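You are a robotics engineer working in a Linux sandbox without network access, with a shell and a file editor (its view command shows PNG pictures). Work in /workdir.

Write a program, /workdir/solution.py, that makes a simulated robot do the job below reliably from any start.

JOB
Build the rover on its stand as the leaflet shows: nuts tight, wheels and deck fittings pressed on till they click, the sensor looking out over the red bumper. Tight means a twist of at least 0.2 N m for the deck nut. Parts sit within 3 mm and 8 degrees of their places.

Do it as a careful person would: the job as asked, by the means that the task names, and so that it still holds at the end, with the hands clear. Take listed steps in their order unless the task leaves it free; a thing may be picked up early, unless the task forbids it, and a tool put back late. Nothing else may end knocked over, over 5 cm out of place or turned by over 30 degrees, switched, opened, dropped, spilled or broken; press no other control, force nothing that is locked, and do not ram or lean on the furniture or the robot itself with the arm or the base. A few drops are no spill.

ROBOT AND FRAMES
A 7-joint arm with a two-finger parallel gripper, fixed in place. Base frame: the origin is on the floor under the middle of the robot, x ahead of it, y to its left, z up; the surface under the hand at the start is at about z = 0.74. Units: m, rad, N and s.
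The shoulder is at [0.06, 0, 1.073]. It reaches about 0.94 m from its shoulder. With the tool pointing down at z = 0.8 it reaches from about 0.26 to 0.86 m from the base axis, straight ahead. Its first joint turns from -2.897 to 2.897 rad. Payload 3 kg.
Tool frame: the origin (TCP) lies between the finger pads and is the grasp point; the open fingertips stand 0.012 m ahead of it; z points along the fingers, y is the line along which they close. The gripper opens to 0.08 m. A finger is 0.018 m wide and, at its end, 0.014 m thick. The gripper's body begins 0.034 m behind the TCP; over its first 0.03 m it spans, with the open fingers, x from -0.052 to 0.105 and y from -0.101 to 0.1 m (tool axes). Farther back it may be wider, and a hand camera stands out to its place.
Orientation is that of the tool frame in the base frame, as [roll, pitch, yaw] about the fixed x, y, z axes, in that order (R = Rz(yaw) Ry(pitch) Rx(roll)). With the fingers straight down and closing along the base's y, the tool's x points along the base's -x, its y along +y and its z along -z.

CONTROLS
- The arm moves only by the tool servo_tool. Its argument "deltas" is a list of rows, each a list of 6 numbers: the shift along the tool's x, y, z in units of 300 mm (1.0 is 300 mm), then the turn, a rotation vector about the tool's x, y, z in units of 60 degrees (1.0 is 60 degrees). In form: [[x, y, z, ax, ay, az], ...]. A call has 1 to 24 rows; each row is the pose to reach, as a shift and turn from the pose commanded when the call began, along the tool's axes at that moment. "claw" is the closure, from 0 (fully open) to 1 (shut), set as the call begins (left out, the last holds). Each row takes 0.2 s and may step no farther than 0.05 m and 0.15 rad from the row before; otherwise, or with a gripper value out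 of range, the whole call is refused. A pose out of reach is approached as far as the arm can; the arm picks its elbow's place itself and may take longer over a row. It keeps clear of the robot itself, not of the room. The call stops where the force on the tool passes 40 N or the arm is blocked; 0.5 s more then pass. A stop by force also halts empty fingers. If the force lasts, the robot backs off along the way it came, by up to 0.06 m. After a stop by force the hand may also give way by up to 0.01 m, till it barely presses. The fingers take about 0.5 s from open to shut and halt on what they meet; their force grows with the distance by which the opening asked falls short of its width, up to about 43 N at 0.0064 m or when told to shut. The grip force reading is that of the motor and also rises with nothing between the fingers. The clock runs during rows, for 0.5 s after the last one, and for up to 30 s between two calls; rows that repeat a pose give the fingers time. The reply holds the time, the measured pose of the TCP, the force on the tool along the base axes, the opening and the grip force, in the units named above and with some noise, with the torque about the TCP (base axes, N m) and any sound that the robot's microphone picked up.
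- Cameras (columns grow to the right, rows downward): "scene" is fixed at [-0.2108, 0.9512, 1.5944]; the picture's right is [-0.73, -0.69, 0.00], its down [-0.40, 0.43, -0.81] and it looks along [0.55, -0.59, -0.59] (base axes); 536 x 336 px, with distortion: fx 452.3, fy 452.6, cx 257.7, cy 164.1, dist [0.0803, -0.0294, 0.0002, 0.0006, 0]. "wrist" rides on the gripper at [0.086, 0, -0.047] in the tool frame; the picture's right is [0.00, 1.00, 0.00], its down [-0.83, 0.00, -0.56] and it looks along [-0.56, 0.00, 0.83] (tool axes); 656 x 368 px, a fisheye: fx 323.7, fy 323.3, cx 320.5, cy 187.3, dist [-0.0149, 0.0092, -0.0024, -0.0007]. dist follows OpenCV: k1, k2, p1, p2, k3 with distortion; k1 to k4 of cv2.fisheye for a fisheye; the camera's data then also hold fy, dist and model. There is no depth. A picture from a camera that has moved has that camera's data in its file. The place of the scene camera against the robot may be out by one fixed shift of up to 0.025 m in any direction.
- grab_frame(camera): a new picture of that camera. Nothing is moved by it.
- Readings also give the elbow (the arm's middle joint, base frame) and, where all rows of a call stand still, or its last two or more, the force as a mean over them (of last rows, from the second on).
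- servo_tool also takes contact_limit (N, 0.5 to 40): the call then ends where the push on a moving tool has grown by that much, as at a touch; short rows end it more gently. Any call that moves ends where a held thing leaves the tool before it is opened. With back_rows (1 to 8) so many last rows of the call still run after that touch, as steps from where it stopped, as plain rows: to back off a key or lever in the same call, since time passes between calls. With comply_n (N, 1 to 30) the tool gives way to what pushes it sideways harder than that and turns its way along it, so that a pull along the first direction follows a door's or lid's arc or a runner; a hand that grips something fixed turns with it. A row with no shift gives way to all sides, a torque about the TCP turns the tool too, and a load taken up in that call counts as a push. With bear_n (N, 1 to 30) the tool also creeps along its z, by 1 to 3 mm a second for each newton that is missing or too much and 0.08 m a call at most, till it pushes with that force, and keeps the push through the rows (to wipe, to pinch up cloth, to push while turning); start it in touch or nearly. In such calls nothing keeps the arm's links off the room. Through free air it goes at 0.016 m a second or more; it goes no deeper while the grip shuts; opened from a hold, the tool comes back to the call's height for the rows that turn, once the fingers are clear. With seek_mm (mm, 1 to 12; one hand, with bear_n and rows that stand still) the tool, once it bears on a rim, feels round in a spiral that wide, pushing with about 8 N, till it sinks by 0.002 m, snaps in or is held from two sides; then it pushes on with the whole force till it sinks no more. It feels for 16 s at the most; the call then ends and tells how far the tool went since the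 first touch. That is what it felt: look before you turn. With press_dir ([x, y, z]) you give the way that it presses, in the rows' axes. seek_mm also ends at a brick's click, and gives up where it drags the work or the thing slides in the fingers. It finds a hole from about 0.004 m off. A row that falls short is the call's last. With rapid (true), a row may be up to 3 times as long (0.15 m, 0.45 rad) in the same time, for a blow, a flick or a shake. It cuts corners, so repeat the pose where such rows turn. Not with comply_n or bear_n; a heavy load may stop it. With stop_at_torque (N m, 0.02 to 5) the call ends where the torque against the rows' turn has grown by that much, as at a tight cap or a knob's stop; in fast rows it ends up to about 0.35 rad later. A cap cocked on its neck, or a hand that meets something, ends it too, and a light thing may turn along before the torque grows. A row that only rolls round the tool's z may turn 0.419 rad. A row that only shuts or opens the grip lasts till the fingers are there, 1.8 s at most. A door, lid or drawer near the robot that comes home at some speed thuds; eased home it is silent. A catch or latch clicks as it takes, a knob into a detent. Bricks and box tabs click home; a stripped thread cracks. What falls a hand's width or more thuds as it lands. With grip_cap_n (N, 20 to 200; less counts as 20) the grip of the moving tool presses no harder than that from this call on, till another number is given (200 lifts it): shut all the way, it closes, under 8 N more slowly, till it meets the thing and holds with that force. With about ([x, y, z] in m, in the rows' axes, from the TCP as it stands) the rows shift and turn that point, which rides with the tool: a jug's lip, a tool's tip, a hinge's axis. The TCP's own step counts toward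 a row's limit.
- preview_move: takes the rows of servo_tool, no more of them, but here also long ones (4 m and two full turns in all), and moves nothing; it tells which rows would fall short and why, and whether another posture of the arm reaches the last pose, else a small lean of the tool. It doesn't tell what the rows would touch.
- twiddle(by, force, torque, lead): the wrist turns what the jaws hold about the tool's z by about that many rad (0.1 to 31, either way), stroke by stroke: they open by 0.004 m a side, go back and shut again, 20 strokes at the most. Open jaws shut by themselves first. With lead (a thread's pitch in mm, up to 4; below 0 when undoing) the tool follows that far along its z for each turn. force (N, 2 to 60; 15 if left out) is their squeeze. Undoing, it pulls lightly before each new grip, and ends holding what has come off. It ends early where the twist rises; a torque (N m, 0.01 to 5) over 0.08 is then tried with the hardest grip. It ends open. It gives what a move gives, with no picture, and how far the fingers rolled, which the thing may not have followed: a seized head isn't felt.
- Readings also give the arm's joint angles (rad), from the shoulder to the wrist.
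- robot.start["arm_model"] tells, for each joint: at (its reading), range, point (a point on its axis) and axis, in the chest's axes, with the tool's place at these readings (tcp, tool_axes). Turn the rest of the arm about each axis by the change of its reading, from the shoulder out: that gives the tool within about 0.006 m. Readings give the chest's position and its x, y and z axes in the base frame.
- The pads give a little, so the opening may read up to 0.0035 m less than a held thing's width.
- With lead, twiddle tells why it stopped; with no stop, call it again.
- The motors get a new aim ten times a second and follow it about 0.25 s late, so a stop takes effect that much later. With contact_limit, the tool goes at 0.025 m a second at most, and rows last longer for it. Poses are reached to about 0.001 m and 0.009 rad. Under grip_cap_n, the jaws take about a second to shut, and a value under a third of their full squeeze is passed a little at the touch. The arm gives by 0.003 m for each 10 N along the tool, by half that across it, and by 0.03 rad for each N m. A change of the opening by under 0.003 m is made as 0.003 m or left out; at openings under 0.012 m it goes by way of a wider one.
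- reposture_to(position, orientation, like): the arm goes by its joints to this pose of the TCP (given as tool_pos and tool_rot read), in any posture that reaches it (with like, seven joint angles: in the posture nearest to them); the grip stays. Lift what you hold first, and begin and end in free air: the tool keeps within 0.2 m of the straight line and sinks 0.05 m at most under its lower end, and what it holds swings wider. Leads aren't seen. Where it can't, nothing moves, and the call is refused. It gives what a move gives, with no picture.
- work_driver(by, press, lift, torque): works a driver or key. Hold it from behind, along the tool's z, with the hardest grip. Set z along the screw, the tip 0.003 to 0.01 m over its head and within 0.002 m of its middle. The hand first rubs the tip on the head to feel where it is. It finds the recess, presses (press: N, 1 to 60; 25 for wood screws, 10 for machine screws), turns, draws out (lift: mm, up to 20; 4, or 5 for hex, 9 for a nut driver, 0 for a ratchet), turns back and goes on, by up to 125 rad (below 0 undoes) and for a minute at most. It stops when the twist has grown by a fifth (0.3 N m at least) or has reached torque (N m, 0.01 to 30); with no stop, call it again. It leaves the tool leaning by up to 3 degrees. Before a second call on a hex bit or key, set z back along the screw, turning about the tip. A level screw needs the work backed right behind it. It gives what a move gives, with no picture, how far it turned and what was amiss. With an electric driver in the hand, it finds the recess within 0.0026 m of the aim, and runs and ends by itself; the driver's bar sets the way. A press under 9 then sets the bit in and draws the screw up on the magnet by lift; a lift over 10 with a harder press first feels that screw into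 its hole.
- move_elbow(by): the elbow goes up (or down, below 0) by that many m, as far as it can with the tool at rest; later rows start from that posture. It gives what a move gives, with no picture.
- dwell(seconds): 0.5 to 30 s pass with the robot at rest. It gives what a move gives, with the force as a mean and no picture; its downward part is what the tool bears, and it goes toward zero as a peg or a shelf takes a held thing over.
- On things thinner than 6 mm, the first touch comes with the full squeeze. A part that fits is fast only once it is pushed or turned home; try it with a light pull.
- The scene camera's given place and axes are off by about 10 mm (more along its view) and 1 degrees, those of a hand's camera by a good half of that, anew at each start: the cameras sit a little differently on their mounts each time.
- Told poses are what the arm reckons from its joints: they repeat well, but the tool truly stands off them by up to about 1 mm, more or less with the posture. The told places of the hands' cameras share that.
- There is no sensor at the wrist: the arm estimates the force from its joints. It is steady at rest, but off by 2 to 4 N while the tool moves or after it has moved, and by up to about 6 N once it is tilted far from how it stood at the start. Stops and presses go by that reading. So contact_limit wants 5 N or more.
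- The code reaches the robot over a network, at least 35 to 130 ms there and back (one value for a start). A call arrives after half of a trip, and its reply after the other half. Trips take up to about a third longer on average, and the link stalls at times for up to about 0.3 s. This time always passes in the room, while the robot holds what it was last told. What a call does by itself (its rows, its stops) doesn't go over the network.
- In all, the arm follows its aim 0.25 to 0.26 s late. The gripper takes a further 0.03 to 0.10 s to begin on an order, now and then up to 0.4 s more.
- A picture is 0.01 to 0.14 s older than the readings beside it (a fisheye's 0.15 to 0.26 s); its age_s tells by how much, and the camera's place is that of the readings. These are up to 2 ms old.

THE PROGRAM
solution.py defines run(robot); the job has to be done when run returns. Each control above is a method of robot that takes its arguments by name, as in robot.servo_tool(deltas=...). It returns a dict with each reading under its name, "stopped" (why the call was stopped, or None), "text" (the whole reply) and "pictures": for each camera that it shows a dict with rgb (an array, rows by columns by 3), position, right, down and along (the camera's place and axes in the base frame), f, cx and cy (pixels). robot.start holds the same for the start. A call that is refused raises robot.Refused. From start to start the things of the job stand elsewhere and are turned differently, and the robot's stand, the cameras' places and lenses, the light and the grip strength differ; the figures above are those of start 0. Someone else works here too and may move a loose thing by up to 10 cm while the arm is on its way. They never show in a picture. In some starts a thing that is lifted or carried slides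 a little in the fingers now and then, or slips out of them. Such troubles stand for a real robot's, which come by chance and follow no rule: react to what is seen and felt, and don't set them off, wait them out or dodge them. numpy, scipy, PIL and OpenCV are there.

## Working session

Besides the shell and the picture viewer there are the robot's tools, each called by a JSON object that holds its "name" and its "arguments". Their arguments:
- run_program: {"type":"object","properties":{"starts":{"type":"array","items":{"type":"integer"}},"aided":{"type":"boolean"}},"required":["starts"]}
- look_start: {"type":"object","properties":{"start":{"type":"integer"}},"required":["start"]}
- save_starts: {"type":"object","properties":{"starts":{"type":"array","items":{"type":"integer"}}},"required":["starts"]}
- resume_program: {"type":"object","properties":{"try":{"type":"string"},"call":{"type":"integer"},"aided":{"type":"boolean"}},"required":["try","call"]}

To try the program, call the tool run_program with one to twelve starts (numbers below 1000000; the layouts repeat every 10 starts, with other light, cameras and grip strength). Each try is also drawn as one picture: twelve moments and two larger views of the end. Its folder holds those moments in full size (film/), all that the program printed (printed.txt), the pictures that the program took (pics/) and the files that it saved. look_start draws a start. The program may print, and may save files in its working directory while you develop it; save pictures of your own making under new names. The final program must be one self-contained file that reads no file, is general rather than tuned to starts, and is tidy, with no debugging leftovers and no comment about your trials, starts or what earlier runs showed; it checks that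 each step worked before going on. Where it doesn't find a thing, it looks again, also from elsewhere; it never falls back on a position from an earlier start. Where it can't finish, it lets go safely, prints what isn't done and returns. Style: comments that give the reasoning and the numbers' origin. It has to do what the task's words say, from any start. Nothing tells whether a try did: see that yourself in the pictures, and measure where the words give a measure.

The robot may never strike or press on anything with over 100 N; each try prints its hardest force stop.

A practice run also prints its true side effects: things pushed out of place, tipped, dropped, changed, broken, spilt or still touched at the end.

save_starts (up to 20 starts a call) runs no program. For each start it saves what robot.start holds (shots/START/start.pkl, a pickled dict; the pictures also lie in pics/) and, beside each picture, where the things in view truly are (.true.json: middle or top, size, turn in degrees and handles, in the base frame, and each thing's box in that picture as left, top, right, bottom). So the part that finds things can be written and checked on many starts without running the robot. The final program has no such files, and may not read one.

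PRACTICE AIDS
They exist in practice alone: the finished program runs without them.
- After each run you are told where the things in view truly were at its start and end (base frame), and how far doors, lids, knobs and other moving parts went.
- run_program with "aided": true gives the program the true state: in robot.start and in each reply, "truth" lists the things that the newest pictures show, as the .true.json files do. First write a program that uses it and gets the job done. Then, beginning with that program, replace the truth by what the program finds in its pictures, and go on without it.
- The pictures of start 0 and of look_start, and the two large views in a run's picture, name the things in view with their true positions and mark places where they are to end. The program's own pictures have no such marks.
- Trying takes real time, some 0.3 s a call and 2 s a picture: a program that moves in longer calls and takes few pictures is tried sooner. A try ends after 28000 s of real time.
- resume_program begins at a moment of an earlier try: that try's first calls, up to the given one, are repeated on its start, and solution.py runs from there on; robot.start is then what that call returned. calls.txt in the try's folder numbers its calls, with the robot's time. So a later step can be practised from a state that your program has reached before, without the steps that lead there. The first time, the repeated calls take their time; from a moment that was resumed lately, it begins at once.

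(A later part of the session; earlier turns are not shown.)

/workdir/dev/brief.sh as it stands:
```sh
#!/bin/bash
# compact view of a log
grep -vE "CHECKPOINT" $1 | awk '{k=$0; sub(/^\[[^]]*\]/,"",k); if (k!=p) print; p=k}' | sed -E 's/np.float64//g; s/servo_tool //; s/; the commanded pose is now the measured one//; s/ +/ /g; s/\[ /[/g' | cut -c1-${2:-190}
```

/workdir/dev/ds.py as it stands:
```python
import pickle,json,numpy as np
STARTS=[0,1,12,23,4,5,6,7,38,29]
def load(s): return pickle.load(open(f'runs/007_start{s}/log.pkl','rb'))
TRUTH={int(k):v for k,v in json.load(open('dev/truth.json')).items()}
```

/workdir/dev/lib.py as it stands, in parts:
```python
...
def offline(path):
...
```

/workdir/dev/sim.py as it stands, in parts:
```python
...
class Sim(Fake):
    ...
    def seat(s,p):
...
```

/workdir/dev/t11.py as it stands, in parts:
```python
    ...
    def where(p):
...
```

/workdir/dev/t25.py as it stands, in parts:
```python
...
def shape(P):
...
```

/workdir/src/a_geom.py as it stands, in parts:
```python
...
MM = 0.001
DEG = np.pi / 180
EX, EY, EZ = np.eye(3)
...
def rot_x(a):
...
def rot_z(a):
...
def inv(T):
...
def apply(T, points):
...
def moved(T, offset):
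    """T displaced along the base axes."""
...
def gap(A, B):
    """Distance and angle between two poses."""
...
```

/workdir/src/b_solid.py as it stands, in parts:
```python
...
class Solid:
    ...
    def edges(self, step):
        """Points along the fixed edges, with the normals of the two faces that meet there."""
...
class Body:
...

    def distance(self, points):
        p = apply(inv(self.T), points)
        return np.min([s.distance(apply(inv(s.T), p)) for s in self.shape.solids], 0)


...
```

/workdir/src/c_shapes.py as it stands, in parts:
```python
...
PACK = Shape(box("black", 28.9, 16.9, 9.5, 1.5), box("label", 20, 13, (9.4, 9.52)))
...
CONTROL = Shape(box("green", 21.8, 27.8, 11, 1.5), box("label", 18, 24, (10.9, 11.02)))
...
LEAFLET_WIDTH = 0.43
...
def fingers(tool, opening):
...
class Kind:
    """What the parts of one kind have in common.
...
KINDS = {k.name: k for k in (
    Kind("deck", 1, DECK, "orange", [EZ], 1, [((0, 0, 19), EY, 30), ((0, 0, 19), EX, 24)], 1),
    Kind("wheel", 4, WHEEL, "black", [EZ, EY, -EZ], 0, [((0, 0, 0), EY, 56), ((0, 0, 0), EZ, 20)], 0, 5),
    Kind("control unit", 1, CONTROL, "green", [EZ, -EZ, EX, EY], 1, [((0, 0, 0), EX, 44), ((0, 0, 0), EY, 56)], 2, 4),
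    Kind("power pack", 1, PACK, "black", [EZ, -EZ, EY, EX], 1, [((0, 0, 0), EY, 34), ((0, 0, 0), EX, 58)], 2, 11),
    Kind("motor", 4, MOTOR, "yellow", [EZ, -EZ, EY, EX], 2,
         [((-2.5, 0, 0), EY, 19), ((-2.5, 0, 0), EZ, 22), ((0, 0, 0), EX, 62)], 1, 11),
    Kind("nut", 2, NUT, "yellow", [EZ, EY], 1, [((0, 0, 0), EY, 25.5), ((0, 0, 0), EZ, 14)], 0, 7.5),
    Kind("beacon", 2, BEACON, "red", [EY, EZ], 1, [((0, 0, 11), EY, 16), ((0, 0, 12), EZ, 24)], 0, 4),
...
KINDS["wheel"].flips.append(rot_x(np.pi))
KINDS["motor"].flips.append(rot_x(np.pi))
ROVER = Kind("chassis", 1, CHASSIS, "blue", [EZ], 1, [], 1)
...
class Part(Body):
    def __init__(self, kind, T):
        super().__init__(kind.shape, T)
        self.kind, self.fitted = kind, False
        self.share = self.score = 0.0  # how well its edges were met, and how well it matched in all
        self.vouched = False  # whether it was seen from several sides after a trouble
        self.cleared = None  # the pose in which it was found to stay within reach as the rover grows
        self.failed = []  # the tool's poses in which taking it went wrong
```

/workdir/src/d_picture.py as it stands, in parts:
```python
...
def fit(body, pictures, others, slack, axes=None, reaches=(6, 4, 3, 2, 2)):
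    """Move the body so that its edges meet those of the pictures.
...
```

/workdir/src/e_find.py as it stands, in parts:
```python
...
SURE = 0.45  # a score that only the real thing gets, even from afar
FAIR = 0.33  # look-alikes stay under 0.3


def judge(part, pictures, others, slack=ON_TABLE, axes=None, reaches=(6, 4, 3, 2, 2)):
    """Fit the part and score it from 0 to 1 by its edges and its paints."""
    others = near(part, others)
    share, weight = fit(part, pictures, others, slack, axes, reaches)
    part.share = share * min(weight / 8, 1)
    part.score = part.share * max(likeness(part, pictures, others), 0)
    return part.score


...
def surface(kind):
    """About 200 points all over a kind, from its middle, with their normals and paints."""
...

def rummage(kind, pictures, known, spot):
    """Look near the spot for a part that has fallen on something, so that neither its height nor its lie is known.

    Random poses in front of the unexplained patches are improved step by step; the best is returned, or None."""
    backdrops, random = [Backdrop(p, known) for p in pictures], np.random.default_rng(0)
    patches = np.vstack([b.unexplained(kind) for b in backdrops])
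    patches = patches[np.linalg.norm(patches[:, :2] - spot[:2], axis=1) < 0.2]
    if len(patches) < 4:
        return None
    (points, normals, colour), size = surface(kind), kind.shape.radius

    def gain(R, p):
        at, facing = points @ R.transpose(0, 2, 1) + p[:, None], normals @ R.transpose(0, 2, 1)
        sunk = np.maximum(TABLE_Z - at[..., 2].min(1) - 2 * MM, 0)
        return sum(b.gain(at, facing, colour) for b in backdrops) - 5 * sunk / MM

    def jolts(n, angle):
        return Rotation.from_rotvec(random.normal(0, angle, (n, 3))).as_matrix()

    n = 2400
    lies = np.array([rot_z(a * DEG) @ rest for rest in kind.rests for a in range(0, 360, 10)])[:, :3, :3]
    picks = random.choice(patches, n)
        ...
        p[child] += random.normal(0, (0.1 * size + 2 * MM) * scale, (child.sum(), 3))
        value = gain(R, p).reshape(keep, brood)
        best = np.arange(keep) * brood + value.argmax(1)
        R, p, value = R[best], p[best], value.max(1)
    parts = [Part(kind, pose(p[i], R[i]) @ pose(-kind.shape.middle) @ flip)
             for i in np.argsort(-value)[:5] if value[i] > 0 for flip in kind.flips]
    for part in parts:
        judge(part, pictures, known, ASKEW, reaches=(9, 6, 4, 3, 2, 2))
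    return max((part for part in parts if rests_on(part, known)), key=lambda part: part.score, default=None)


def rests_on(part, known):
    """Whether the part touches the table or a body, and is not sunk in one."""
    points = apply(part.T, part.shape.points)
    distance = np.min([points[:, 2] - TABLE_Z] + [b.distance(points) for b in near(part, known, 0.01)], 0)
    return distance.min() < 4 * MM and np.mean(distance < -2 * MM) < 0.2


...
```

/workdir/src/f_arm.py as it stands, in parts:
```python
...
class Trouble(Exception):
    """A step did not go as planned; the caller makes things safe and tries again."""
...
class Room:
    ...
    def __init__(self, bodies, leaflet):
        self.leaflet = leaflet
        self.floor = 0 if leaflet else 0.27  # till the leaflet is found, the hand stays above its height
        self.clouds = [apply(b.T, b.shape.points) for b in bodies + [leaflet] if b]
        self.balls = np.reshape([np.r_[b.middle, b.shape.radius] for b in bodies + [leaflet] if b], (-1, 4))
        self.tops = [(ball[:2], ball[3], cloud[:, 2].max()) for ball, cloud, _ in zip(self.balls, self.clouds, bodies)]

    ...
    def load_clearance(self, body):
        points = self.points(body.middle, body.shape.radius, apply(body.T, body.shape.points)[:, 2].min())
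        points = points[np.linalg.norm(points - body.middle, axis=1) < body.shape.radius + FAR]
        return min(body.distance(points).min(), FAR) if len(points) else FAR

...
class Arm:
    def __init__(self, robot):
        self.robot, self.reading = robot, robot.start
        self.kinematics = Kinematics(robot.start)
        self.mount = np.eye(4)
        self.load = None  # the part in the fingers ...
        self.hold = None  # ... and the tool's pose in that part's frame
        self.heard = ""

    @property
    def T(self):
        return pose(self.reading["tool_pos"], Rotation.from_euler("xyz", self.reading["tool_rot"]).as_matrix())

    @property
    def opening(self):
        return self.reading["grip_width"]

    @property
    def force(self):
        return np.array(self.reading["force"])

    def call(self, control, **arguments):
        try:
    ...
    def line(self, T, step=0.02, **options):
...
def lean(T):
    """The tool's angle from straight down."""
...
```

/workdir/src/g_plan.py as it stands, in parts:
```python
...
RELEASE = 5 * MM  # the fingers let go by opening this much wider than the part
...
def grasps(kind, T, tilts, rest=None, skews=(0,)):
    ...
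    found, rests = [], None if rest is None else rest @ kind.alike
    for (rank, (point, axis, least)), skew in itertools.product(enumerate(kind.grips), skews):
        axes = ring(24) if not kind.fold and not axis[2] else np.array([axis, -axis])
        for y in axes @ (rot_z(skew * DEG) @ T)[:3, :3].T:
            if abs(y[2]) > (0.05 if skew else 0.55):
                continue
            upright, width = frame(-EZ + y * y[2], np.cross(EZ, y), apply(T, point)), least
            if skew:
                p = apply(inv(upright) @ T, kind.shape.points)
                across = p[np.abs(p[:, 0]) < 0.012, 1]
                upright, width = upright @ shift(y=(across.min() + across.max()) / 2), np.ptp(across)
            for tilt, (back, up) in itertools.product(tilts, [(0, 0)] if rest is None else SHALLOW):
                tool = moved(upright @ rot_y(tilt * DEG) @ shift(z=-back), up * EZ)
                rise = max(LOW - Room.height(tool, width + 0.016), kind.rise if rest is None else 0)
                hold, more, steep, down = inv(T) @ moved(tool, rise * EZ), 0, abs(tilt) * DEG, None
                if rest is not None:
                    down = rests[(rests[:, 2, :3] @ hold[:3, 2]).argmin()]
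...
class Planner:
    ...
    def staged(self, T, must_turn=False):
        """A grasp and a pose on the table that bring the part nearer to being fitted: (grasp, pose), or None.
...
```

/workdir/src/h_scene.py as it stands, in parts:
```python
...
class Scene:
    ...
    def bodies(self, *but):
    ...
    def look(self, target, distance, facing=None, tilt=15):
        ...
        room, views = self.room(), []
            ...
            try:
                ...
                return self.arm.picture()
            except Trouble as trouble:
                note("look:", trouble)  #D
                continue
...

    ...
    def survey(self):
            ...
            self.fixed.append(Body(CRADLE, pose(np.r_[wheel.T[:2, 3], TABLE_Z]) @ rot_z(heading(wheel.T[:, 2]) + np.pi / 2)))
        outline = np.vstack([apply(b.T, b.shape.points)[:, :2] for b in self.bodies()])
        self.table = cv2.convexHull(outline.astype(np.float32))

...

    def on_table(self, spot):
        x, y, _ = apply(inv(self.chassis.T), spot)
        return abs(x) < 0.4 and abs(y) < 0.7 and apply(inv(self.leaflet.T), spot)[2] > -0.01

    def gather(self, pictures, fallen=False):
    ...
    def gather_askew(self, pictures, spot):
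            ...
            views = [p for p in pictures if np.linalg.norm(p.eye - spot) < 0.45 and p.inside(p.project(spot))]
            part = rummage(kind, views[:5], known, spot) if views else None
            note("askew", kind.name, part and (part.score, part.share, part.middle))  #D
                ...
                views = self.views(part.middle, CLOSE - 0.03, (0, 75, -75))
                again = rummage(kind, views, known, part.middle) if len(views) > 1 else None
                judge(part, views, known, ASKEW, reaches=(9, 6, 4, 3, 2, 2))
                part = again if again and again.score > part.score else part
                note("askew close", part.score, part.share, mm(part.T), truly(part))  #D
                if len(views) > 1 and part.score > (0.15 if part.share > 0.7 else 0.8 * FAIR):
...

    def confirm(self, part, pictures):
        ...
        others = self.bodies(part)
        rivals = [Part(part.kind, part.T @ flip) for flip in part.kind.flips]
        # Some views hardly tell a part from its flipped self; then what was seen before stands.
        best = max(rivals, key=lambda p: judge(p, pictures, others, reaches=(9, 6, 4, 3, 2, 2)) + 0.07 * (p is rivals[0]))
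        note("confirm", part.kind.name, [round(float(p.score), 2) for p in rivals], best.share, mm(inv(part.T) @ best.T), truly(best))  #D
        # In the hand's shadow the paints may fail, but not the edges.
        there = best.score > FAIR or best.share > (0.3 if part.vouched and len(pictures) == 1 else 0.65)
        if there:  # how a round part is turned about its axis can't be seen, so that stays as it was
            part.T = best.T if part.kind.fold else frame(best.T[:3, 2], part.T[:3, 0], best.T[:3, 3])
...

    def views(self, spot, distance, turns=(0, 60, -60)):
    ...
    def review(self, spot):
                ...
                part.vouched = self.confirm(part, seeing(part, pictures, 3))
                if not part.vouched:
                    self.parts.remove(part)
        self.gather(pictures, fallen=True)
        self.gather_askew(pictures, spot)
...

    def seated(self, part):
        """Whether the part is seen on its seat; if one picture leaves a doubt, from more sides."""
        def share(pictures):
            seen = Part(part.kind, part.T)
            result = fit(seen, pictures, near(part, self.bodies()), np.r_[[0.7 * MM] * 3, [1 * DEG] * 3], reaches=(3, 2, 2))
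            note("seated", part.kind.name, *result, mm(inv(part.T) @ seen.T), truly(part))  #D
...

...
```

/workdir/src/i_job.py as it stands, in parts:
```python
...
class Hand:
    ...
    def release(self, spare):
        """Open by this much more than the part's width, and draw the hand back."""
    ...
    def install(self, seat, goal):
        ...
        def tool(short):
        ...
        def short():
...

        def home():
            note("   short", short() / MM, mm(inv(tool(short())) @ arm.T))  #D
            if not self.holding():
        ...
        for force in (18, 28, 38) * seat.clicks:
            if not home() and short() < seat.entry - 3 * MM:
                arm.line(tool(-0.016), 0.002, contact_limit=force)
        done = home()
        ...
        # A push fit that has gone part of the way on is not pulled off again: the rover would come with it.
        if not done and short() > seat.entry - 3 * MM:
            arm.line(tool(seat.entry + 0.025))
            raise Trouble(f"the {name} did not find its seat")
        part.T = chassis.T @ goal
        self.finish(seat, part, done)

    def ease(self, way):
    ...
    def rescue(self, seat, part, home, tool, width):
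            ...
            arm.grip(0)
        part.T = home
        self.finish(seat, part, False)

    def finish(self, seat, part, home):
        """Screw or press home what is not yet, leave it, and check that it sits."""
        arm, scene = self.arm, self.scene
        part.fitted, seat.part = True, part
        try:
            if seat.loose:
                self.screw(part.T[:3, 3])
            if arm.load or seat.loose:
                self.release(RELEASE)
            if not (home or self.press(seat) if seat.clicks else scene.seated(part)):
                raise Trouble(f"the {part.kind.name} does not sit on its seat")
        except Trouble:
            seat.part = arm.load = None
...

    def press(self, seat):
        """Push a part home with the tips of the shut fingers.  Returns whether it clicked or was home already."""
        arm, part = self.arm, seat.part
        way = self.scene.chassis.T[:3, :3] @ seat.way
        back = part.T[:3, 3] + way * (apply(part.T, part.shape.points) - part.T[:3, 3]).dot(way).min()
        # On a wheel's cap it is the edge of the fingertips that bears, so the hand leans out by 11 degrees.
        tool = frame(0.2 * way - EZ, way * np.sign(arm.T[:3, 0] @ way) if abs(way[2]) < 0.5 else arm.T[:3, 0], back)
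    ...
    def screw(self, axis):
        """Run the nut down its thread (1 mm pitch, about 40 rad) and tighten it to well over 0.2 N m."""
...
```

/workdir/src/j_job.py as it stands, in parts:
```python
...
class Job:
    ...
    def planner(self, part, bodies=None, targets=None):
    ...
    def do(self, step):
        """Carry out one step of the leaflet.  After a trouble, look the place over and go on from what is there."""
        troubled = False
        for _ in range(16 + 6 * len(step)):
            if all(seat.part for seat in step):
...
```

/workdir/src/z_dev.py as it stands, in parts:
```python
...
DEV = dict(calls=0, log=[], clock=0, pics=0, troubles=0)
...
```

```bash
cd /workdir; cp -r src src_bak4; python3 - <<'E'
def sub(p,a,b,n=1):
    s=open(p).read(); assert s.count(a)>=1,(p,a); assert n!=1 or s.count(a)==1,(p,a,s.count(a)); open(p,'w').write(s.replace(a,b))
# kinds
sub('src/c_shapes.py','''    Kind("control unit", 1, CONTROL, "green", [EZ, -EZ, EX, EY], 1, [((0, 0, 0), EX, 44), ((0, 0, 0), EY, 56)], 2, 4),
    Kind("power pack", 1, PACK, "black", [EZ, -EZ, EY, EX], 1, [((0, 0, 0), EY, 34), ((0, 0, 0), EX, 58)], 2, 11),
''','''    Kind("control unit", 1, CONTROL, "green", [EZ, -EZ, EX, EY], 1,
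         [((0, 0, 0), EX, 44), ((0, 0, 0), EY, 56), ((0, 0, 0), EZ, 22)], 2, 4),
    Kind("power pack", 1, PACK, "black", [EZ, -EZ, EY, EX], 1,
         [((0, 0, 0), EY, 34), ((0, 0, 0), EX, 58), ((0, 0, 0), EZ, 19)], 2, 11),
''')
sub('src/c_shapes.py','KINDS["motor"].flips.append(rot_x(np.pi))','KINDS["motor"].flips += [rot_x(a * DEG) for a in (90, 180, 270)]')
sub('src/c_shapes.py','''        self.share = self.score = 0.0  # how well its edges were met, and how well it matched in all
''','''        self.weight = self.share = 0.0  # how much of its edges was in view, and what share of that was met
        self.score = 0.0  # how well it matched in all
''')
sub('src/b_solid.py','''    def distance(self, points):
        p = apply(inv(self.T), points)''','''    @property
    def points(self):
        return apply(self.T, self.shape.points)

    def distance(self, points):
        p = apply(inv(self.T), points)''')
# judge, rummage
sub('src/e_find.py','''    share, weight = fit(part, pictures, others, slack, axes, reaches)
    part.share = share * min(weight / 8, 1)
''','''    share, part.weight = fit(part, pictures, others, slack, axes, reaches)
    part.share = share * min(part.weight / GLIMPSE, 1)
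''')
sub('src/e_find.py','''FAIR = 0.33  # look-alikes stay under 0.3
''','''FAIR = 0.33  # look-alikes stay under 0.3
GLIMPSE = 8  # edges of less weight than this, some 25 px of them, prove little
''')
sub('src/e_find.py','''def rummage(kind, pictures, known, spot):
    """Look near the spot for a part that has fallen on something, so that neither its height nor its lie is known.
''','''def rummage(kind, pictures, known, where):
    """Look, where `where` admits, for a part that has fallen on something: neither its height nor its lie is known.
''')
sub('src/e_find.py','''    patches = patches[np.linalg.norm(patches[:, :2] - spot[:2], axis=1) < 0.2]
    if len(patches) < 4:
        return None
    (points, normals, colour), size = surface(kind), kind.shape.radius
''','''    (points, normals, colour), size = surface(kind), kind.shape.radius
    patches = patches[where(patches[:, :3] - patches[:, 3:] * size)]
    if len(patches) < 4:
        return None
''')
sub('src/e_find.py','''for b in backdrops) - 5 * sunk / MM
''','''for b in backdrops) - 5 * sunk / MM - 1000 * ~where(p)
''')
sub('src/e_find.py','''    return max((part for part in parts if rests_on(part, known)), key=lambda part: part.score, default=None)
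''','''    parts = [part for part in parts if rests_on(part, known)]
    # A pose that hides a piece of the part may score as well as the true one, but it accounts for fewer edges.
    least = 0.85 * max([part.score for part in parts], default=0)
    return max((part for part in parts if part.score >= least), key=lambda p: p.score * p.weight, default=None)
''')
sub('src/e_find.py','''    points = apply(part.T, part.shape.points)
    distance = np.min(''','''    points = part.points
    distance = np.min(''')
# scene
sub('src/h_scene.py','''    def on_table(self, spot):
        x, y, _ = apply(inv(self.chassis.T), spot)
        return abs(x) < 0.4 and abs(y) < 0.7 and apply(inv(self.leaflet.T), spot)[2] > -0.01
''','''    def on_table(self, spots, margin=-0.01):
        """Which spots are on the work place and not on or behind the leaflet, whose print shows the parts too."""
        x, y, _ = apply(inv(self.chassis.T), spots).T
        _, aside, before = apply(inv(self.leaflet.T), spots).T
        return (-0.33 < x) & (x < 0.4) & (abs(y) < 0.7) & ((before > margin) | (abs(aside) > LEAFLET_WIDTH / 2 + 0.04))

    def around(self, spot, radius):
        return lambda spots: self.on_table(spots, 0.02) & (np.linalg.norm((spots - spot)[..., :2], axis=-1) < radius)
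''')
sub('src/h_scene.py','rummage(kind, views[:5], known, spot)','rummage(kind, views[:5], known, self.around(spot, 0.2))')
sub('src/h_scene.py','''                again = rummage(kind, views, known, part.middle) if len(views) > 1 else None
''','''                again = rummage(kind, views, known, self.around(part.middle, 0.06)) if len(views) > 1 else None
''')
sub('src/h_scene.py','''                part = again if again and again.score > part.score else part
''','''                part = again if again and again.score * again.weight > part.score * part.weight else part
''')
sub('src/h_scene.py','''        rivals = [Part(part.kind, part.T @ flip) for flip in part.kind.flips]
''','''        rivals = [Part(part.kind, part.T @ flip) for flip in part.kind.flips]
        rivals = [p for p in rivals if abs(p.points[:, 2].min() - part.points[:, 2].min()) < MM]
''')
sub('src/h_scene.py','''        there = best.score > FAIR or best.share > (0.3 if part.vouched and len(pictures) == 1 else 0.65)
''','''        there = best.score > FAIR or best.share > (0.5 if len(pictures) > 1 else 0.3 if part.vouched else 0.65)
        part.weight = best.weight
''')
sub('src/h_scene.py','''                if not part.vouched:
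                    self.parts.remove(part)
''','''                if not part.vouched and (part.weight > GLIMPSE or part.failed):  # else it is merely hidden
                    self.parts.remove(part)
''')
sub('src/h_scene.py','np.vstack([apply(b.T, b.shape.points)[:, :2] for b in self.bodies()])','np.vstack([b.points[:, :2] for b in self.bodies()])')
sub('src/f_arm.py','[apply(b.T, b.shape.points) for b in bodies + [leaflet] if b]','[b.points for b in bodies + [leaflet] if b]')
sub('src/f_arm.py','apply(body.T, body.shape.points)[:, 2].min())','body.points[:, 2].min())')
# skew
sub('src/g_plan.py','''                p = apply(inv(upright) @ T, kind.shape.points)
''','''                # Gripped near its diagonal, the part would square up the other way round.
                breadth = np.ptp(kind.shape.points @ np.cross(T[2, :3], rot_z(-skew * DEG)[:3, :3] @ y @ T[:3, :3]))
                if abs(skew) * DEG > 0.75 * np.arctan2(breadth, least):
                    continue
                p = apply(inv(upright) @ T, kind.shape.points)
''')
# install / finish
sub('src/i_job.py','''        def home():
''','''        def astray():
            return gap(tool(short()), arm.T)[0] > 3.5 * MM  # more than the rover's play and the arm's give

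        def home():
''')
sub('src/i_job.py','''            if not home() and short() < seat.entry - 3 * MM:
''','''            if not home() and short() < seat.entry - 3 * MM and not astray():
''')
sub('src/i_job.py','''        if not done and short() > seat.entry - 3 * MM:
            arm.line(tool(seat.entry + 0.025))
            raise Trouble(f"the {name} did not find its seat")
        part.T = chassis.T @ goal
        self.finish(seat, part, done)
''','''        if not done and (short() > seat.entry - 3 * MM or astray()):
            arm.line(moved(arm.T, -way * (seat.entry + 0.025 - short())))
            raise Trouble(f"the {name} did not find its seat")
        self.finish(seat, part, chassis.T @ goal, None if done else short())
''')
sub('src/i_job.py','''        part.T = home
        self.finish(seat, part, False)

    def finish(self, seat, part, home):
        """Screw or press home what is not yet, leave it, and check that it sits."""
        arm, scene = self.arm, self.scene
        part.fitted, seat.part = True, part
        try:
            if seat.loose:
                self.screw(part.T[:3, 3])
            if arm.load or seat.loose:
                self.release(RELEASE)
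            if not (home or self.press(seat) if seat.clicks else scene.seated(part)):
                raise Trouble(f"the {part.kind.name} does not sit on its seat")
''','''        self.finish(seat, part, home, (home - part.T)[:3, 3] @ self.scene.chassis.T[:3, :3] @ seat.way)

    def finish(self, seat, part, home, short):
        """Screw or press home a part that is this short of it (None: it clicked), leave it, and check that it sits."""
        arm, scene = self.arm, self.scene
        part.fitted, seat.part = True, part
        try:
            if seat.loose:
                self.screw(home[:3, 3])
            if arm.load or seat.loose:
                self.release(RELEASE)
            part.T = home
            if not (short is None or self.press(seat, short) if seat.clicks else scene.seated(part)):
                raise Trouble(f"the {part.kind.name} does not sit on its seat")
''')
sub('src/i_job.py','''    def press(self, seat):
        """Push a part home with the tips of the shut fingers.  Returns whether it clicked or was home already."""
        arm, part = self.arm, seat.part
        way = self.scene.chassis.T[:3, :3] @ seat.way
        back = part.T[:3, 3] + way * (apply(part.T, part.shape.points) - part.T[:3, 3]).dot(way).min()
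''','''    def press(self, seat, short):
        """Push a part home with the tips of the shut fingers.  Returns whether it clicked or was home already."""
        arm, part = self.arm, seat.part
        way = self.scene.chassis.T[:3, :3] @ seat.way
        if not self.scene.seated(part, -way * max(short, 0)):
            return False
        back = part.T[:3, 3] + way * (part.points - part.T[:3, 3]).dot(way).min()
''')
sub('src/h_scene.py','''    def seated(self, part):
        """Whether the part is seen on its seat; if one picture leaves a doubt, from more sides."""
        def share(pictures):
            seen = Part(part.kind, part.T)
''','''    def seated(self, part, offset=0):
        """Whether the part is seen on its seat, or this far off; if one picture leaves a doubt, from more sides."""
        def share(pictures):
            seen = Part(part.kind, moved(part.T, offset))
''')
sub('src/j_job.py','''        troubled = False
        for _ in range(16''','''        troubled, self.baffled = False, 0
        for _ in range(16''')
sub('src/j_job.py','''            except Trouble as trouble:
                print(''','''            except (Trouble, np.linalg.LinAlgError) as trouble:
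                print(''')
E
export OMP_NUM_THREADS=1; cat > dev/t43.py <<'E'
import sys; A=sys.argv[1:]; sys.argv=['x']
exec(open('dev/lib.py').read())
jobs=[offline(f'runs/017_start129/p{n:04d}.pkl') for n in (133,135,138)]
job=jobs[-1];sc=job.scene;pics=[j.pic for j in jobs];kind=KINDS['motor'];known=sc.bodies()+[sc.leaflet]
spot=apply(sc.chassis.T,[-0.039,-0.04,0.015])
best=rummage(kind,pics,known,sc.around(spot,0.06))
print(best.score,best.share,apply(inv(sc.chassis.T),best.middle)/MM,best.T[2,:3])
sc.parts.append(best)
t=time.time();pl=job.planner(best);r=pl.staged(best.T);print(time.time()-t,r and (r[0].cost,r[0].width,lean(best.T@r[0].hold)/DEG,r[1][2,:3]))
E
python3 dev/t43.py
```

```text
0.4096067393733332 0.7811318955540786 [-39.122 -40.481  20.321] [-0.009  0.924 -0.381]
0.37911272048950195 (np.float64(8.395361338522275), 0.062, np.float64(20.00627749042949), array([ 0.,  0., -1.]))
```

```bash
cd /workdir; bash dev/brief.sh runs/017_start125/log.txt 170 | grep -vE "deltas=|in hand|rover 0|twiddle|put |gripped" | sed -E 's/truth (rover |drive )?//' | cut -c1-140 | grep -E "DROP|TROUBLE|BAFF|STUCK|askew close|confirm (nut|spacer) \[0\.[0-2]|FIT spacer|MOVE spacer" | head -60; grep -E "^\[(24[3-9]|25[0-9]) " runs/017_start125/log.txt | cut -c1-220
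```

```text
[85 t204 c66] ## DROP motor at [-26. -42. 70.]
[85 t204 c66] TROUBLE the part slipped out
[104 t248 c81] ## DROP motor at [69. -95. 34.]
[104 t248 c81] TROUBLE the part slipped out
[156 t354 c103] TROUBLE the motor is not where it was
[203 t457 c127] FIT spacer [0.1556 0.7874 0.7515] cost 2.1517
[211 t476 c130] ## DROP spacer at [-57. -18. 79.]
[211 t476 c130] TROUBLE the part slipped out
[227 t511 c148] askew close 0.2678 0.3655 [379.15 779.22 765.76] [-26.63 -64.62 -51.23] motor off [49.2 197.2 -39.1] yaw -136.0 tilt 90
[227 t511 c157] MOVE spacer [0.2721 0.5456 0.7518] cost 3.576 to [0.2409 0.6587 0.7515] [0. 0. 1.]
[239 t549 c162] FIT spacer [0.241 0.6588 0.7515] cost 0.7554
[254 t583 c166] BAFFLED [(array([-213., -153., -29.]), array([0.9155, 0.1085, 0.3874]))]
[254 t583 c166] TROUBLE there is no way to take a spacer
[261 t596 c167] confirm spacer [0.1] 0.1944 [0.45 -3.6 -0.1 ] [4.9 0.58 2.07] motor off [47.4 196.8 -39.2] yaw -135.0 tilt 90
[267 t613 c179] askew close 0.1809 0.3304 [400.93 794.64 825.02] [-67.64 13.02 -80.07] motor off [72. 214.6 20.1] yaw -135.0 tilt 90
[281 t658 c195] askew close 0.4186 0.5853 [436.38 728.03 763.92] [-78.55 -21.83 -81.85] spacer off [75.4 157. -41. ] yaw -23.0 tilt 0
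[281 t658 c199] BAFFLED [(array([-219., -77., -30.]), array([0.8598, -0.4221, 0.2874]))]
[281 t658 c199] TROUBLE there is no way to take a spacer
[288 t679 c204] BAFFLED [(array([-222., -77., -30.]), array([0.8372, -0.4652, 0.2874]))]
[288 t679 c204] TROUBLE there is no way to take a spacer
[302 t717 c218] askew close 0.2776 0.4153 [428.34 776.78 834.95] [-9.99 -65.54 -40.31] spacer off [67.4 205.7 30. ] yaw -23.0 tilt 0
[302 t717 c221] BAFFLED [(array([-248., -118., 41.]), array([0.8775, 0.2188, 0.4268]))]
[302 t717 c221] STUCK there is no way to take a spacer
[310 t741 c224] ## DROP deck at [-5. 22. 78.]
[310 t741 c224] TROUBLE the part slipped out
[343 t804 c233] ## DROP nut at [-54. 10. 69.]
[343 t804 c233] TROUBLE the part slipped out
[360 t835 c243] askew close 0.3335 0.6585 [387.42 552.87 828.39] [-129.91 -121.7 -0.74] deck nut off [-0.6 -0.1 0.4] yaw 37.0 tilt 0
[410 t1084 c254] ## DROP wheel at [49. 126. 17.]
[410 t1084 c254] TROUBLE the part slipped out
[471 t1200 c271] ## DROP wheel at [-54. -127. 12.]
[471 t1200 c271] TROUBLE the part slipped out
[481 t1215 c273] confirm nut [0.0] 0.1269 [1.35 -0.88 0.06] [-0. -0. 0.] deck nut off [14.6 -2.7 1.4] yaw 65.0 tilt 0
[488 t1235 c284] askew close 0.4273 0.7407 [417.11 542.55 827.69] [137.2 114.85 0.46] deck nut off [0.1 0.5 0.7] yaw 32.0 tilt 0
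[535 t1343 c304] ## DROP control unit at [49. -116. 79.]
[535 t1343 c304] TROUBLE the part slipped out
[547 t1364 c307] TROUBLE the control unit is not where it was
[601 t1479 c320] ## DROP beacon at [94. 38. 74.]
[601 t1479 c320] TROUBLE the part slipped out
[611 t1495 c686] BAFFLED [(array([187., 359., -46.]), array([0., 1., 0.])), (array([77., 95., -46.]), array([-0. , 1. , 0.0002]))]
[611 t1495 c686] TROUBLE there is no way to take a beacon
[618 t1538 c1257] BAFFLED [(array([188., 358., -46.]), array([0. , 1. , 0.0002])), (array([77., 95., -46.]), array([-0. , 1. , 0.0002]))]
[618 t1538 c1257] TROUBLE there is no way to take a beacon
[625 t1581 c1680] BAFFLED [(array([188., 358., -46.]), array([0. , 1. , 0.0004])), (array([77., 95., -46.]), array([-0. , 1. , 0.0002]))]
[625 t1581 c1680] TROUBLE there is no way to take a beacon
[632 t1623 c2043] BAFFLED [(array([188., 358., -46.]), array([0. , 1. , 0.0005])), (array([77., 95., -46.]), array([-0. , 1. , 0.0002]))]
[632 t1623 c2043] STUCK there is no way to take a beacon
[632 t1623 c2201] BAFFLED [(array([-185., 327., -43.]), array([-0.9976, 0.0001, 0.0698]))]
[632 t1623 c2201] STUCK there is no way to take a sensor
[243 t560 c162] gripped spacer 0.014 0.0148 [-0.5   0.17 -0.37] [ 0.09 -0.11 -0.17] [-1.7  0.3  1.1] lean 0.004
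[246 t566 c164] in hand spacer 0.8026 0.8026 -0.8449 0.014 truth spacer off [-0.6 -0.5 -0.3] yaw 75.0 tilt 0
[246 t566 c164] rover 0.5644 262.5466 [ 0.42 -0.23 -0.  ] [ 0.   -0.    0.05] truth power pack off [-0.5 -0.6  6.8] yaw -45.0 tilt 0
[248 t572 c164]     servo_tool deltas=20 contact_limit=10 F [-1.0, -0.7, 2.0] M [0.1, -0.29, -0.11] w 0.014 ['stopped in row 15: TOUCH']
[248 t572 c164]    short 16.2699 [-0.69 -0.01  0.  ] [-0.09 -0.06  0.06]
[249 t573 c164]     servo_tool deltas=3 bear_n=12 press_dir=[ 0.003 -0.002  1.   ] F [-0.6, -1.6, 11.5] M [0.15, -0.21, -0.1] w 0.014 []
[249 t573 c164]    short 16.0699 [-0.62 -0.08  0.  ] [-0.43 -0.4   0.06]
[250 t579 c164]     servo_tool deltas=3 bear_n=12 press_dir=[ 0.009 -0.008  1.   ] seek_mm=4 F [-0.7, -0.1, 2.3] M [0.01, -0.04, -0.09] w 0.0139 ['the tool went since the first touch: [0.0001, -0.0028, 0.0]', 'stopped in
[250 t579 c164]    short 16.0699 [ 1.42 -1.86 -0.  ] [-0.67 -0.52 -0.17]
[253 t581 c164] seated spacer 0.7106 32.5507 [ 0.14 -1.12 -0.35] [0.14 0.13 0.  ] truth spacer off [-0.5  2.1  0.5] yaw 78.0 tilt 0
[254 t583 c164] == CHECKPOINT 254 spacer
[254 t583 c166] BAFFLED [(array([-213., -153.,  -29.]), array([0.9155, 0.1085, 0.3874]))]
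[254 t583 c166] TROUBLE there is no way to take a spacer
[255 t586 c166] == CHECKPOINT 255 spacer
```

```bash
cd /workdir; export OMP_NUM_THREADS=1; cat dev/dry.py | head -70
```

```text
"""planner + travel dry run. args: layouts (0-9 real, >=10 synthetic)"""
exec(open('dev/lib.py').read())
W={k%10:v for k,v in pickle.load(open('dev/worlds.pkl','rb')).items()}
START=pickle.load(open('shots/0/start.pkl','rb'))
def cradles(parts): return [Body(CRADLE,pose([*p.T[:2,3],TABLE_Z])@rot_z(heading(p.T[:,2])+np.pi/2)) for p in parts if p.kind.name=='wheel']
def world(n):
    if n<10:
        C,lf,ps=W[n];return C,lf,[Part(KINDS[k],T) for k,T in ps]
    rng=np.random.default_rng(n);C,lf,_=W[n%10];U=rng.uniform
    parts=[];fixed=[Body(CHASSIS,C),Body(STAND,C),Body(LEAFLET,lf)];h=heading(C[:,0])
    def far(T,k):
        m=apply(T,KINDS[k].shape.middle);return np.hypot(m[0]-0.06,m[1])>0.875 or np.hypot(m[0],m[1])<0.35
    def at(k,x,y,yaw,rest=0): return pose([*apply(C,[x,y,0])[:2],0])@rot_z(h+yaw*DEG)@KINDS[k].laid[rest]
    def ok(ps,g=0.02):
        for p in ps:
            P=apply(p.T,p.shape.points)
            if far(p.T,p.kind.name) or min(b.distance(P).min() for b in fixed[1:]+parts)<g or fixed[0].distance(P).min()<0.004: return False
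            x,y,_=apply(inv(C),p.middle)
            if abs(x)<0.105 and abs(y)<0.063: return False
        return True
    def add(f,g=0.02):
        for _ in range(2000):
            ps=f()
            if ok(ps,g): parts.extend(ps);fixed.extend(cradles(ps));return
        raise Exception('layout')
    add(lambda:[Part(KINDS['deck'],at('deck',U(-.07,.05),U(.108,.22),rng.choice([0,0,0,90,-90])+U(-11,11)))])
    def pair(s):
        x,y,a=U(-.1,.1),s*U(.27,.4),U(-32,32);f=rng.choice([0,180])
        return [Part(KINDS['wheel'],at('wheel',x+d*np.cos(a*DEG),y+d*np.sin(a*DEG),a+f)) for d in (-.05,.05)]
    add(lambda:pair(1));add(lambda:pair(-1))
    for i in range(4): add(lambda:[Part(KINDS['motor'],at('motor',U(-.11,.17),U(-.3,0),U(-35,35)+180*(i%2),i//2))],0.012)
    for k,y in (('power pack',(-.46,0)),('spacer',(-.44,0)),('spacer',(-.44,0)),('control unit',(-.08,.45)),('nut',(-.12,.45)),('nut',(-.12,.45)),('beacon',(-.15,.46)),('beacon',(-.15,.46)),('sensor',(0,.4))):
        add(lambda:[Part(KINDS[k],at(k,U(-.22,.2),U(*y),U(0,360)))])
    return C,lf,parts
class Fake:
    class Refused(Exception): pass
    def __init__(s):
        s.start=dict(START);s.kin=Kinematics(START);s.q=np.array(START['joint angles']);s.T=Arm(s).T;s.t=0;s.w=0.08;s.trace=[]
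    def servo_tool(s,deltas,claw=None,**k):
        o=s.T;last=np.zeros(6);text=''
        if not 0<len(deltas)<=24: raise s.Refused('rows')
        for d in deltas:
            d=np.array(d)*np.r_[[.3]*3,[60*DEG]*3];a,b=gap(twist(last),twist(d));last=d
            if a>0.05 or b>0.15: raise s.Refused(f'step {a} {b}')
            q=s.q.copy();q[2]*=0.9
            q,ok=s.kin.solve([o@twist(d)],q,0.0);s.q=q[0];s.t+=0.2
            if not ok[0]: s.T=s.kin.forward(q)[0][0];text='out of reach';print('      fake miss',mm(inv(s.T)@o@twist(d)),s.q);break
            s.T=o@twist(d);s.trace.append(s.T)
        if claw is not None: s.w=0.08*(1-claw)
        s.t+=0.6
        return {'tool_pos':s.T[:3,3],'tool_rot':Rotation.from_matrix(s.T[:3,:3]).as_euler('xyz'),'joint angles':s.q,'grip_width':s.w,'stopped':None,'text':text,'force':[0,0,0]}
class DryHand(Hand):
    def go(s,goal,*a):
        arm=s.arm;r=arm.robot;t=r.t;r.trace=[];c=time.process_time()
        arm.travel(goal,s.scene.room(),*a);s.job.cpu=max(s.job.cpu,time.process_time()-c)
        if arm.load:
            z=[apply(T@inv(arm.hold),arm.load.shape.points)[:,2].min()-TABLE_Z for T in r.trace]
            s.job.Z+=z;return f't{r.t-t:.1f} z {np.round(np.array(z[::2])*1000).astype(int).tolist()}'
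    def take(s,part,g,planner):
        arm=s.arm;s.job.n+=1
        if s.job.n>60: raise Exception('loop')
        s.job.msg=f"{part.kind.name} at {np.round(apply(inv(s.scene.chassis.T),part.middle)[:2]*1000)} r{np.hypot(*part.middle[:2]):.2f} lean {lean(part.T@g.hold)/DEG:.0f} op+{(g.opening-g.width)*1000:.0f} w{g.width*1000:.0f} cost {g.cost:.1f}"
        tool=part.T@g.hold
        s.go(tool@shift(z=-planner.hover),g.opening)
        assert arm.line(tool),'descent'
        arm.grip(g.width);arm.load,arm.hold=part,g.hold
        assert arm.rows([moved(tool,e) for e in g.exit]),'exit'
        return True
    def put(s,T):
        arm=s.arm;m=s.go(moved(T@arm.hold,0.033*EZ));assert arm.line(T@arm.hold),'put'
```

```bash
cd /workdir; python3 - <<'E'
def sub(p,a,b,n=1):
    s=open(p).read(); assert s.count(a)==n,(p,a,s.count(a)); open(p,'w').write(s.replace(a,b))
sub('src/i_job.py','short() < seat.entry - 3 * MM and not astray()','engaged()')
sub('src/i_job.py','''        def astray():
            return gap(tool(short()), arm.T)[0] > 3.5 * MM  # more than the rover's play and the arm's give
''','''        def engaged():
            """Past the rim, no shorter than a slide between the pads explains, and within the rover's play of the axis."""
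            return short() < min(seat.entry - 3 * MM, 12 * MM) and gap(tool(short()), arm.T)[0] < 3.5 * MM
''')
sub('src/i_job.py','if not done and (short() > seat.entry - 3 * MM or astray()):','if not done and not engaged():')
E
export OMP_NUM_THREADS=1; (timeout 560 python3 dev/dry.py 0 1 2 3 4 > v/d0.txt 2>&1 &); timeout 560 python3 dev/dry.py 5 6 7 8 9 > v/d1.txt 2>&1; sleep 20; cat v/d0.txt v/d1.txt | cut -c1-200 | tail -30
```

```text
    MOVE control unit at [149.  31.] r0.55 lean 25 op+16 w44 cost 3.6 -> [ 120. -225.] lean 25 t4.2 z [54, 97, 107, 103, 103, 87, 53, 33, 33] [47]
    MOVE beacon at [140. 122.] r0.57 lean 0 op+16 w16 cost 0.7 -> [  93. -214.] lean 0 t5.6 z [41, 73, 103, 103, 103, 118, 114, 82, 48, 33, 33] [55]
    MOVE beacon at [  90. -225.] r0.67 lean 35 op+16 w16 cost 7.2 -> [  90. -210.] lean 55 t5.6 z [33, 41, 41, 51, 64, 63, 62, 61, 47, 37, 31] [57]
    MOVE beacon at [-128.  459.] r0.94 lean 40 op+16 w16 cost 5.7 -> [  98. -233.] lean 40 t9.2 z [34, 36, 33, 32, 31, 31, 31, 39, 64, 89, 101, 112, 124, 124, 101, 68, 53, 32, 32, 33] [68]
    MOVE beacon at [  90. -225.] r0.67 lean 35 op+16 w16 cost 4.8 -> [  90. -210.] lean 55 t3.4 z [32, 37, 35, 34, 34, 35, 30] [70]
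    MOVE sensor at [ 90. 240.] r0.65 lean 30 op+16 w46 cost 4.8 -> [ 75. 196.] lean 56 t3.2 z [30, 31, 36, 31, 29, 30, 33] [75]
done 7 bad 0 takes 29 simt 397 cpu 78 maxtravelcpu 4.0 carry rows 476 z pct [ 33.  47.  89. 124. 126.]
layout 8
    MOVE power pack at [-127.  -78.] r0.80 lean 5 op+16 w58 cost 2.3 -> [  15. -165.] lean 5 t2.2 z [33, 41, 41, 33] [9]
    MOVE motor at [ 85. -95.] r0.60 lean 25 op+16 w62 cost 4.0 -> [  92. -173.] lean 25 t1.4 z [33, 33] [16]
    MOVE spacer at [-116.  -28.] r0.78 lean 10 op+7 w15 cost 5.0 -> [ 105. -165.] lean 10 t3.8 z [54, 83, 103, 83, 66, 52, 52, 41] [24]
    MOVE beacon at [ 44. 371.] r0.68 lean 0 op+16 w16 cost 0.8 -> [183. 386.] lean 0 t2.0 z [33, 33, 33, 33] [44]
    MOVE beacon at [180. 375.] r0.56 lean 55 op+16 w16 cost 6.2 -> [180. 375.] lean 35 t3.8 z [30, 37, 47, 46, 35, 36, 38, 33] [46]
    MOVE beacon at [145. 248.] r0.54 lean 0 op+16 w16 cost 0.9 -> [102. 184.] lean 0 t4.6 z [33, 33, 33, 33, 33, 33, 33, 33, 33, 33] [53]
    MOVE beacon at [105. 195.] r0.56 lean 55 op+16 w16 cost 6.1 -> [135. 150.] lean 35 t7.2 z [31, 38, 49, 63, 63, 63, 62, 62, 63, 63, 49, 39, 39, 32, 33] [55]
    MOVE sensor at [-175.  336.] r0.87 lean 35 op+16 w46 cost 3.0 -> [119. 180.] lean 51 t3.6 z [30, 32, 38, 34, 31, 30, 31, 33] [59]
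done 8 bad 0 takes 26 simt 355 cpu 61 maxtravelcpu 2.1 carry rows 377 z pct [ 33.  41.  85. 120. 135.]
layout 9
    MOVE sensor at [49. 89.] r0.62 lean 10 op+16 w43 cost 6.5 -> [ -21. -173.] lean 10 t4.2 z [83, 83, 114, 103, 83, 77, 41, 36, 33] [14]
    MOVE motor at [  -1. -121.] r0.66 lean 5 op+16 w62 cost 3.6 -> [  69. -159.] lean 5 t2.0 z [33, 33, 33, 33] [19]
    MOVE motor at [ -51. -245.] r0.74 lean 0 op+16 w62 cost 2.6 -> [  73. -173.] lean 0 t2.2 z [33, 41, 41, 33] [21]
    MOVE spacer at [115. -25.] r0.54 lean 20 op+16 w15 cost 2.7 -> [  90. -165.] lean 20 t2.6 z [54, 81, 53, 33, 33] [28]
    MOVE wheel at [-120. -342.] r0.84 lean 20 op+16 w20 cost 2.2 -> [ 105. -165.] lean 5 t3.4 z [33, 33, 33, 33, 41, 33, 33] [45]
    MOVE control unit at [149. 148.] r0.53 lean 0 op+16 w44 cost 0.3 -> [120. 165.] lean 0 t1.6 z [33, 33, 33] [48]
    MOVE beacon at [-43. 387.] r0.81 lean 0 op+16 w16 cost 0.9 -> [ 33. 154.] lean 0 t3.0 z [33, 33, 33, 33, 33, 33] [53]
    MOVE beacon at [ 30. 165.] r0.65 lean 55 op+16 w16 cost 6.0 -> [ 30. 165.] lean 35 t7.0 z [31, 38, 49, 63, 62, 62, 62, 62, 63, 51, 50, 39, 40, 32, 33] [56]
    MOVE beacon at [-49. 340.] r0.79 lean 0 op+16 w16 cost 0.9 -> [ 82. 172.] lean 0 t3.4 z [33, 33, 33, 33, 33, 33, 33] [61]
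    MOVE beacon at [ 90. 180.] r0.60 lean 35 op+16 w16 cost 7.5 -> [135. 150.] lean 55 t4.4 z [33, 41, 52, 64, 63, 62, 61, 48, 30, 33] [64]
    MOVE sensor at [ -15. -195.] r0.69 lean 45 op+16 w46 cost 2.9 -> [  74. -180.] lean 41 t4.2 z [31, 34, 41, 36, 33, 30, 29, 30, 31] [68]
done 9 bad 0 takes 29 simt 368 cpu 72 maxtravelcpu 4.5 carry rows 384 z pct [ 33.  49.  89. 126. 127.]
```

```bash
cd /workdir; grep -hE "^done|Error|Stuck|TROUBLE|FAIL" v/d0.txt v/d1.txt | cut -c1-200; cat > dev/t44.py <<'E'
import sys; A=sys.argv[1:]; sys.argv=['x']
exec(open('dev/lib.py').read())
run,kn=A[:2]; spot=np.array(eval(A[2]))*MM
jobs=[offline(f'runs/{run}/p{int(n):04d}.pkl') for n in A[3:]]
job=jobs[-1];sc=job.scene;pics=[j.pic for j in jobs];kind=KINDS[kn];known=sc.bodies()+[sc.leaflet]
print('truth',[(np.round(apply(inv(sc.chassis.T),t['centre'])*1000),t['tilt']) for t in DEV['truth'] if kn.split()[-1] in t['name']])
print('model',[np.round(apply(inv(sc.chassis.T),p.middle)*1000) for p in sc.parts if p.kind is kind])
best=rummage(kind,pics,known,sc.around(apply(sc.chassis.T,spot),0.2))
print(best and (best.score,best.share,best.weight,apply(inv(sc.chassis.T),best.middle)/MM,best.T[2,:3]))
E
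export OMP_NUM_THREADS=1; ls runs/017_start123 | grep -E "^p02[67]" | tr '\n' ' '; ls runs/017_start125 | grep -E "^p02[12]" | tr '\n' ' '
```

```text
done 0 bad 0 takes 29 simt 386 cpu 91 maxtravelcpu 5.1 carry rows 471 z pct [ 33.  48.  91. 126. 127.]
done 1 bad 0 takes 30 simt 403 cpu 83 maxtravelcpu 4.0 carry rows 412 z pct [ 33.  49.  96. 125. 127.]
done 2 bad 0 takes 26 simt 347 cpu 61 maxtravelcpu 3.1 carry rows 388 z pct [ 33.  40.  85. 125. 128.]
done 3 bad 0 takes 28 simt 362 cpu 71 maxtravelcpu 3.2 carry rows 402 z pct [ 33.  47.  94. 126. 128.]
done 4 bad 0 takes 26 simt 333 cpu 49 maxtravelcpu 3.4 carry rows 384 z pct [ 33.  40.  84. 120. 128.]
done 5 bad 0 takes 26 simt 359 cpu 70 maxtravelcpu 2.7 carry rows 429 z pct [ 34.  46.  85. 126. 128.]
done 6 bad 0 takes 26 simt 330 cpu 59 maxtravelcpu 2.1 carry rows 359 z pct [ 33.  44.  85. 123. 129.]
done 7 bad 0 takes 29 simt 397 cpu 78 maxtravelcpu 4.0 carry rows 476 z pct [ 33.  47.  89. 124. 126.]
done 8 bad 0 takes 26 simt 355 cpu 61 maxtravelcpu 2.1 carry rows 377 z pct [ 33.  41.  85. 120. 135.]
done 9 bad 0 takes 29 simt 368 cpu 72 maxtravelcpu 4.5 carry rows 384 z pct [ 33.  49.  89. 126. 127.]
p0265.pkl p0267.pkl p0269.pkl p0271.pkl p0273.pkl p0275.pkl p0277.pkl p0279.pkl p0217.pkl p0219.pkl p0221.pkl p0223.pkl p0225.pkl p0227.pkl p0229.pkl 
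```

```bash
cd /workdir; export OMP_NUM_THREADS=1; python3 dev/t44.py 017_start123 spacer "[-104,-3,0]" 265 267 269; python3 dev/t44.py 017_start125 spacer "[-57,-18,0]" 217 219 221; python3 dev/t42.py 017_start123 "[-104,-3,-40]" 265 267 269
```

```text
truth [(array([-203., -113.,  -43.]), 0)]
model [array([-203., -112.,  -43.])]
(np.float64(0.13879084851808463), np.float64(0.19017168759083816), np.float64(21.070530299551674), array([-215.248,   30.735,  -46.248]), array([ 0.94 ,  0.265, -0.217]))
truth [(array([-55., -17.,  11.]), 0), (array([ 27., -62., -43.]), 0)]
model [array([ 27., -62., -43.])]
(np.float64(0.40587069652074836), np.float64(0.9466775255551442), np.float64(97.45225775916043), array([-55.144, -17.234,  11.929]), array([ 0.004, -0.01 , -1.   ]))
[]
[]
[]
```

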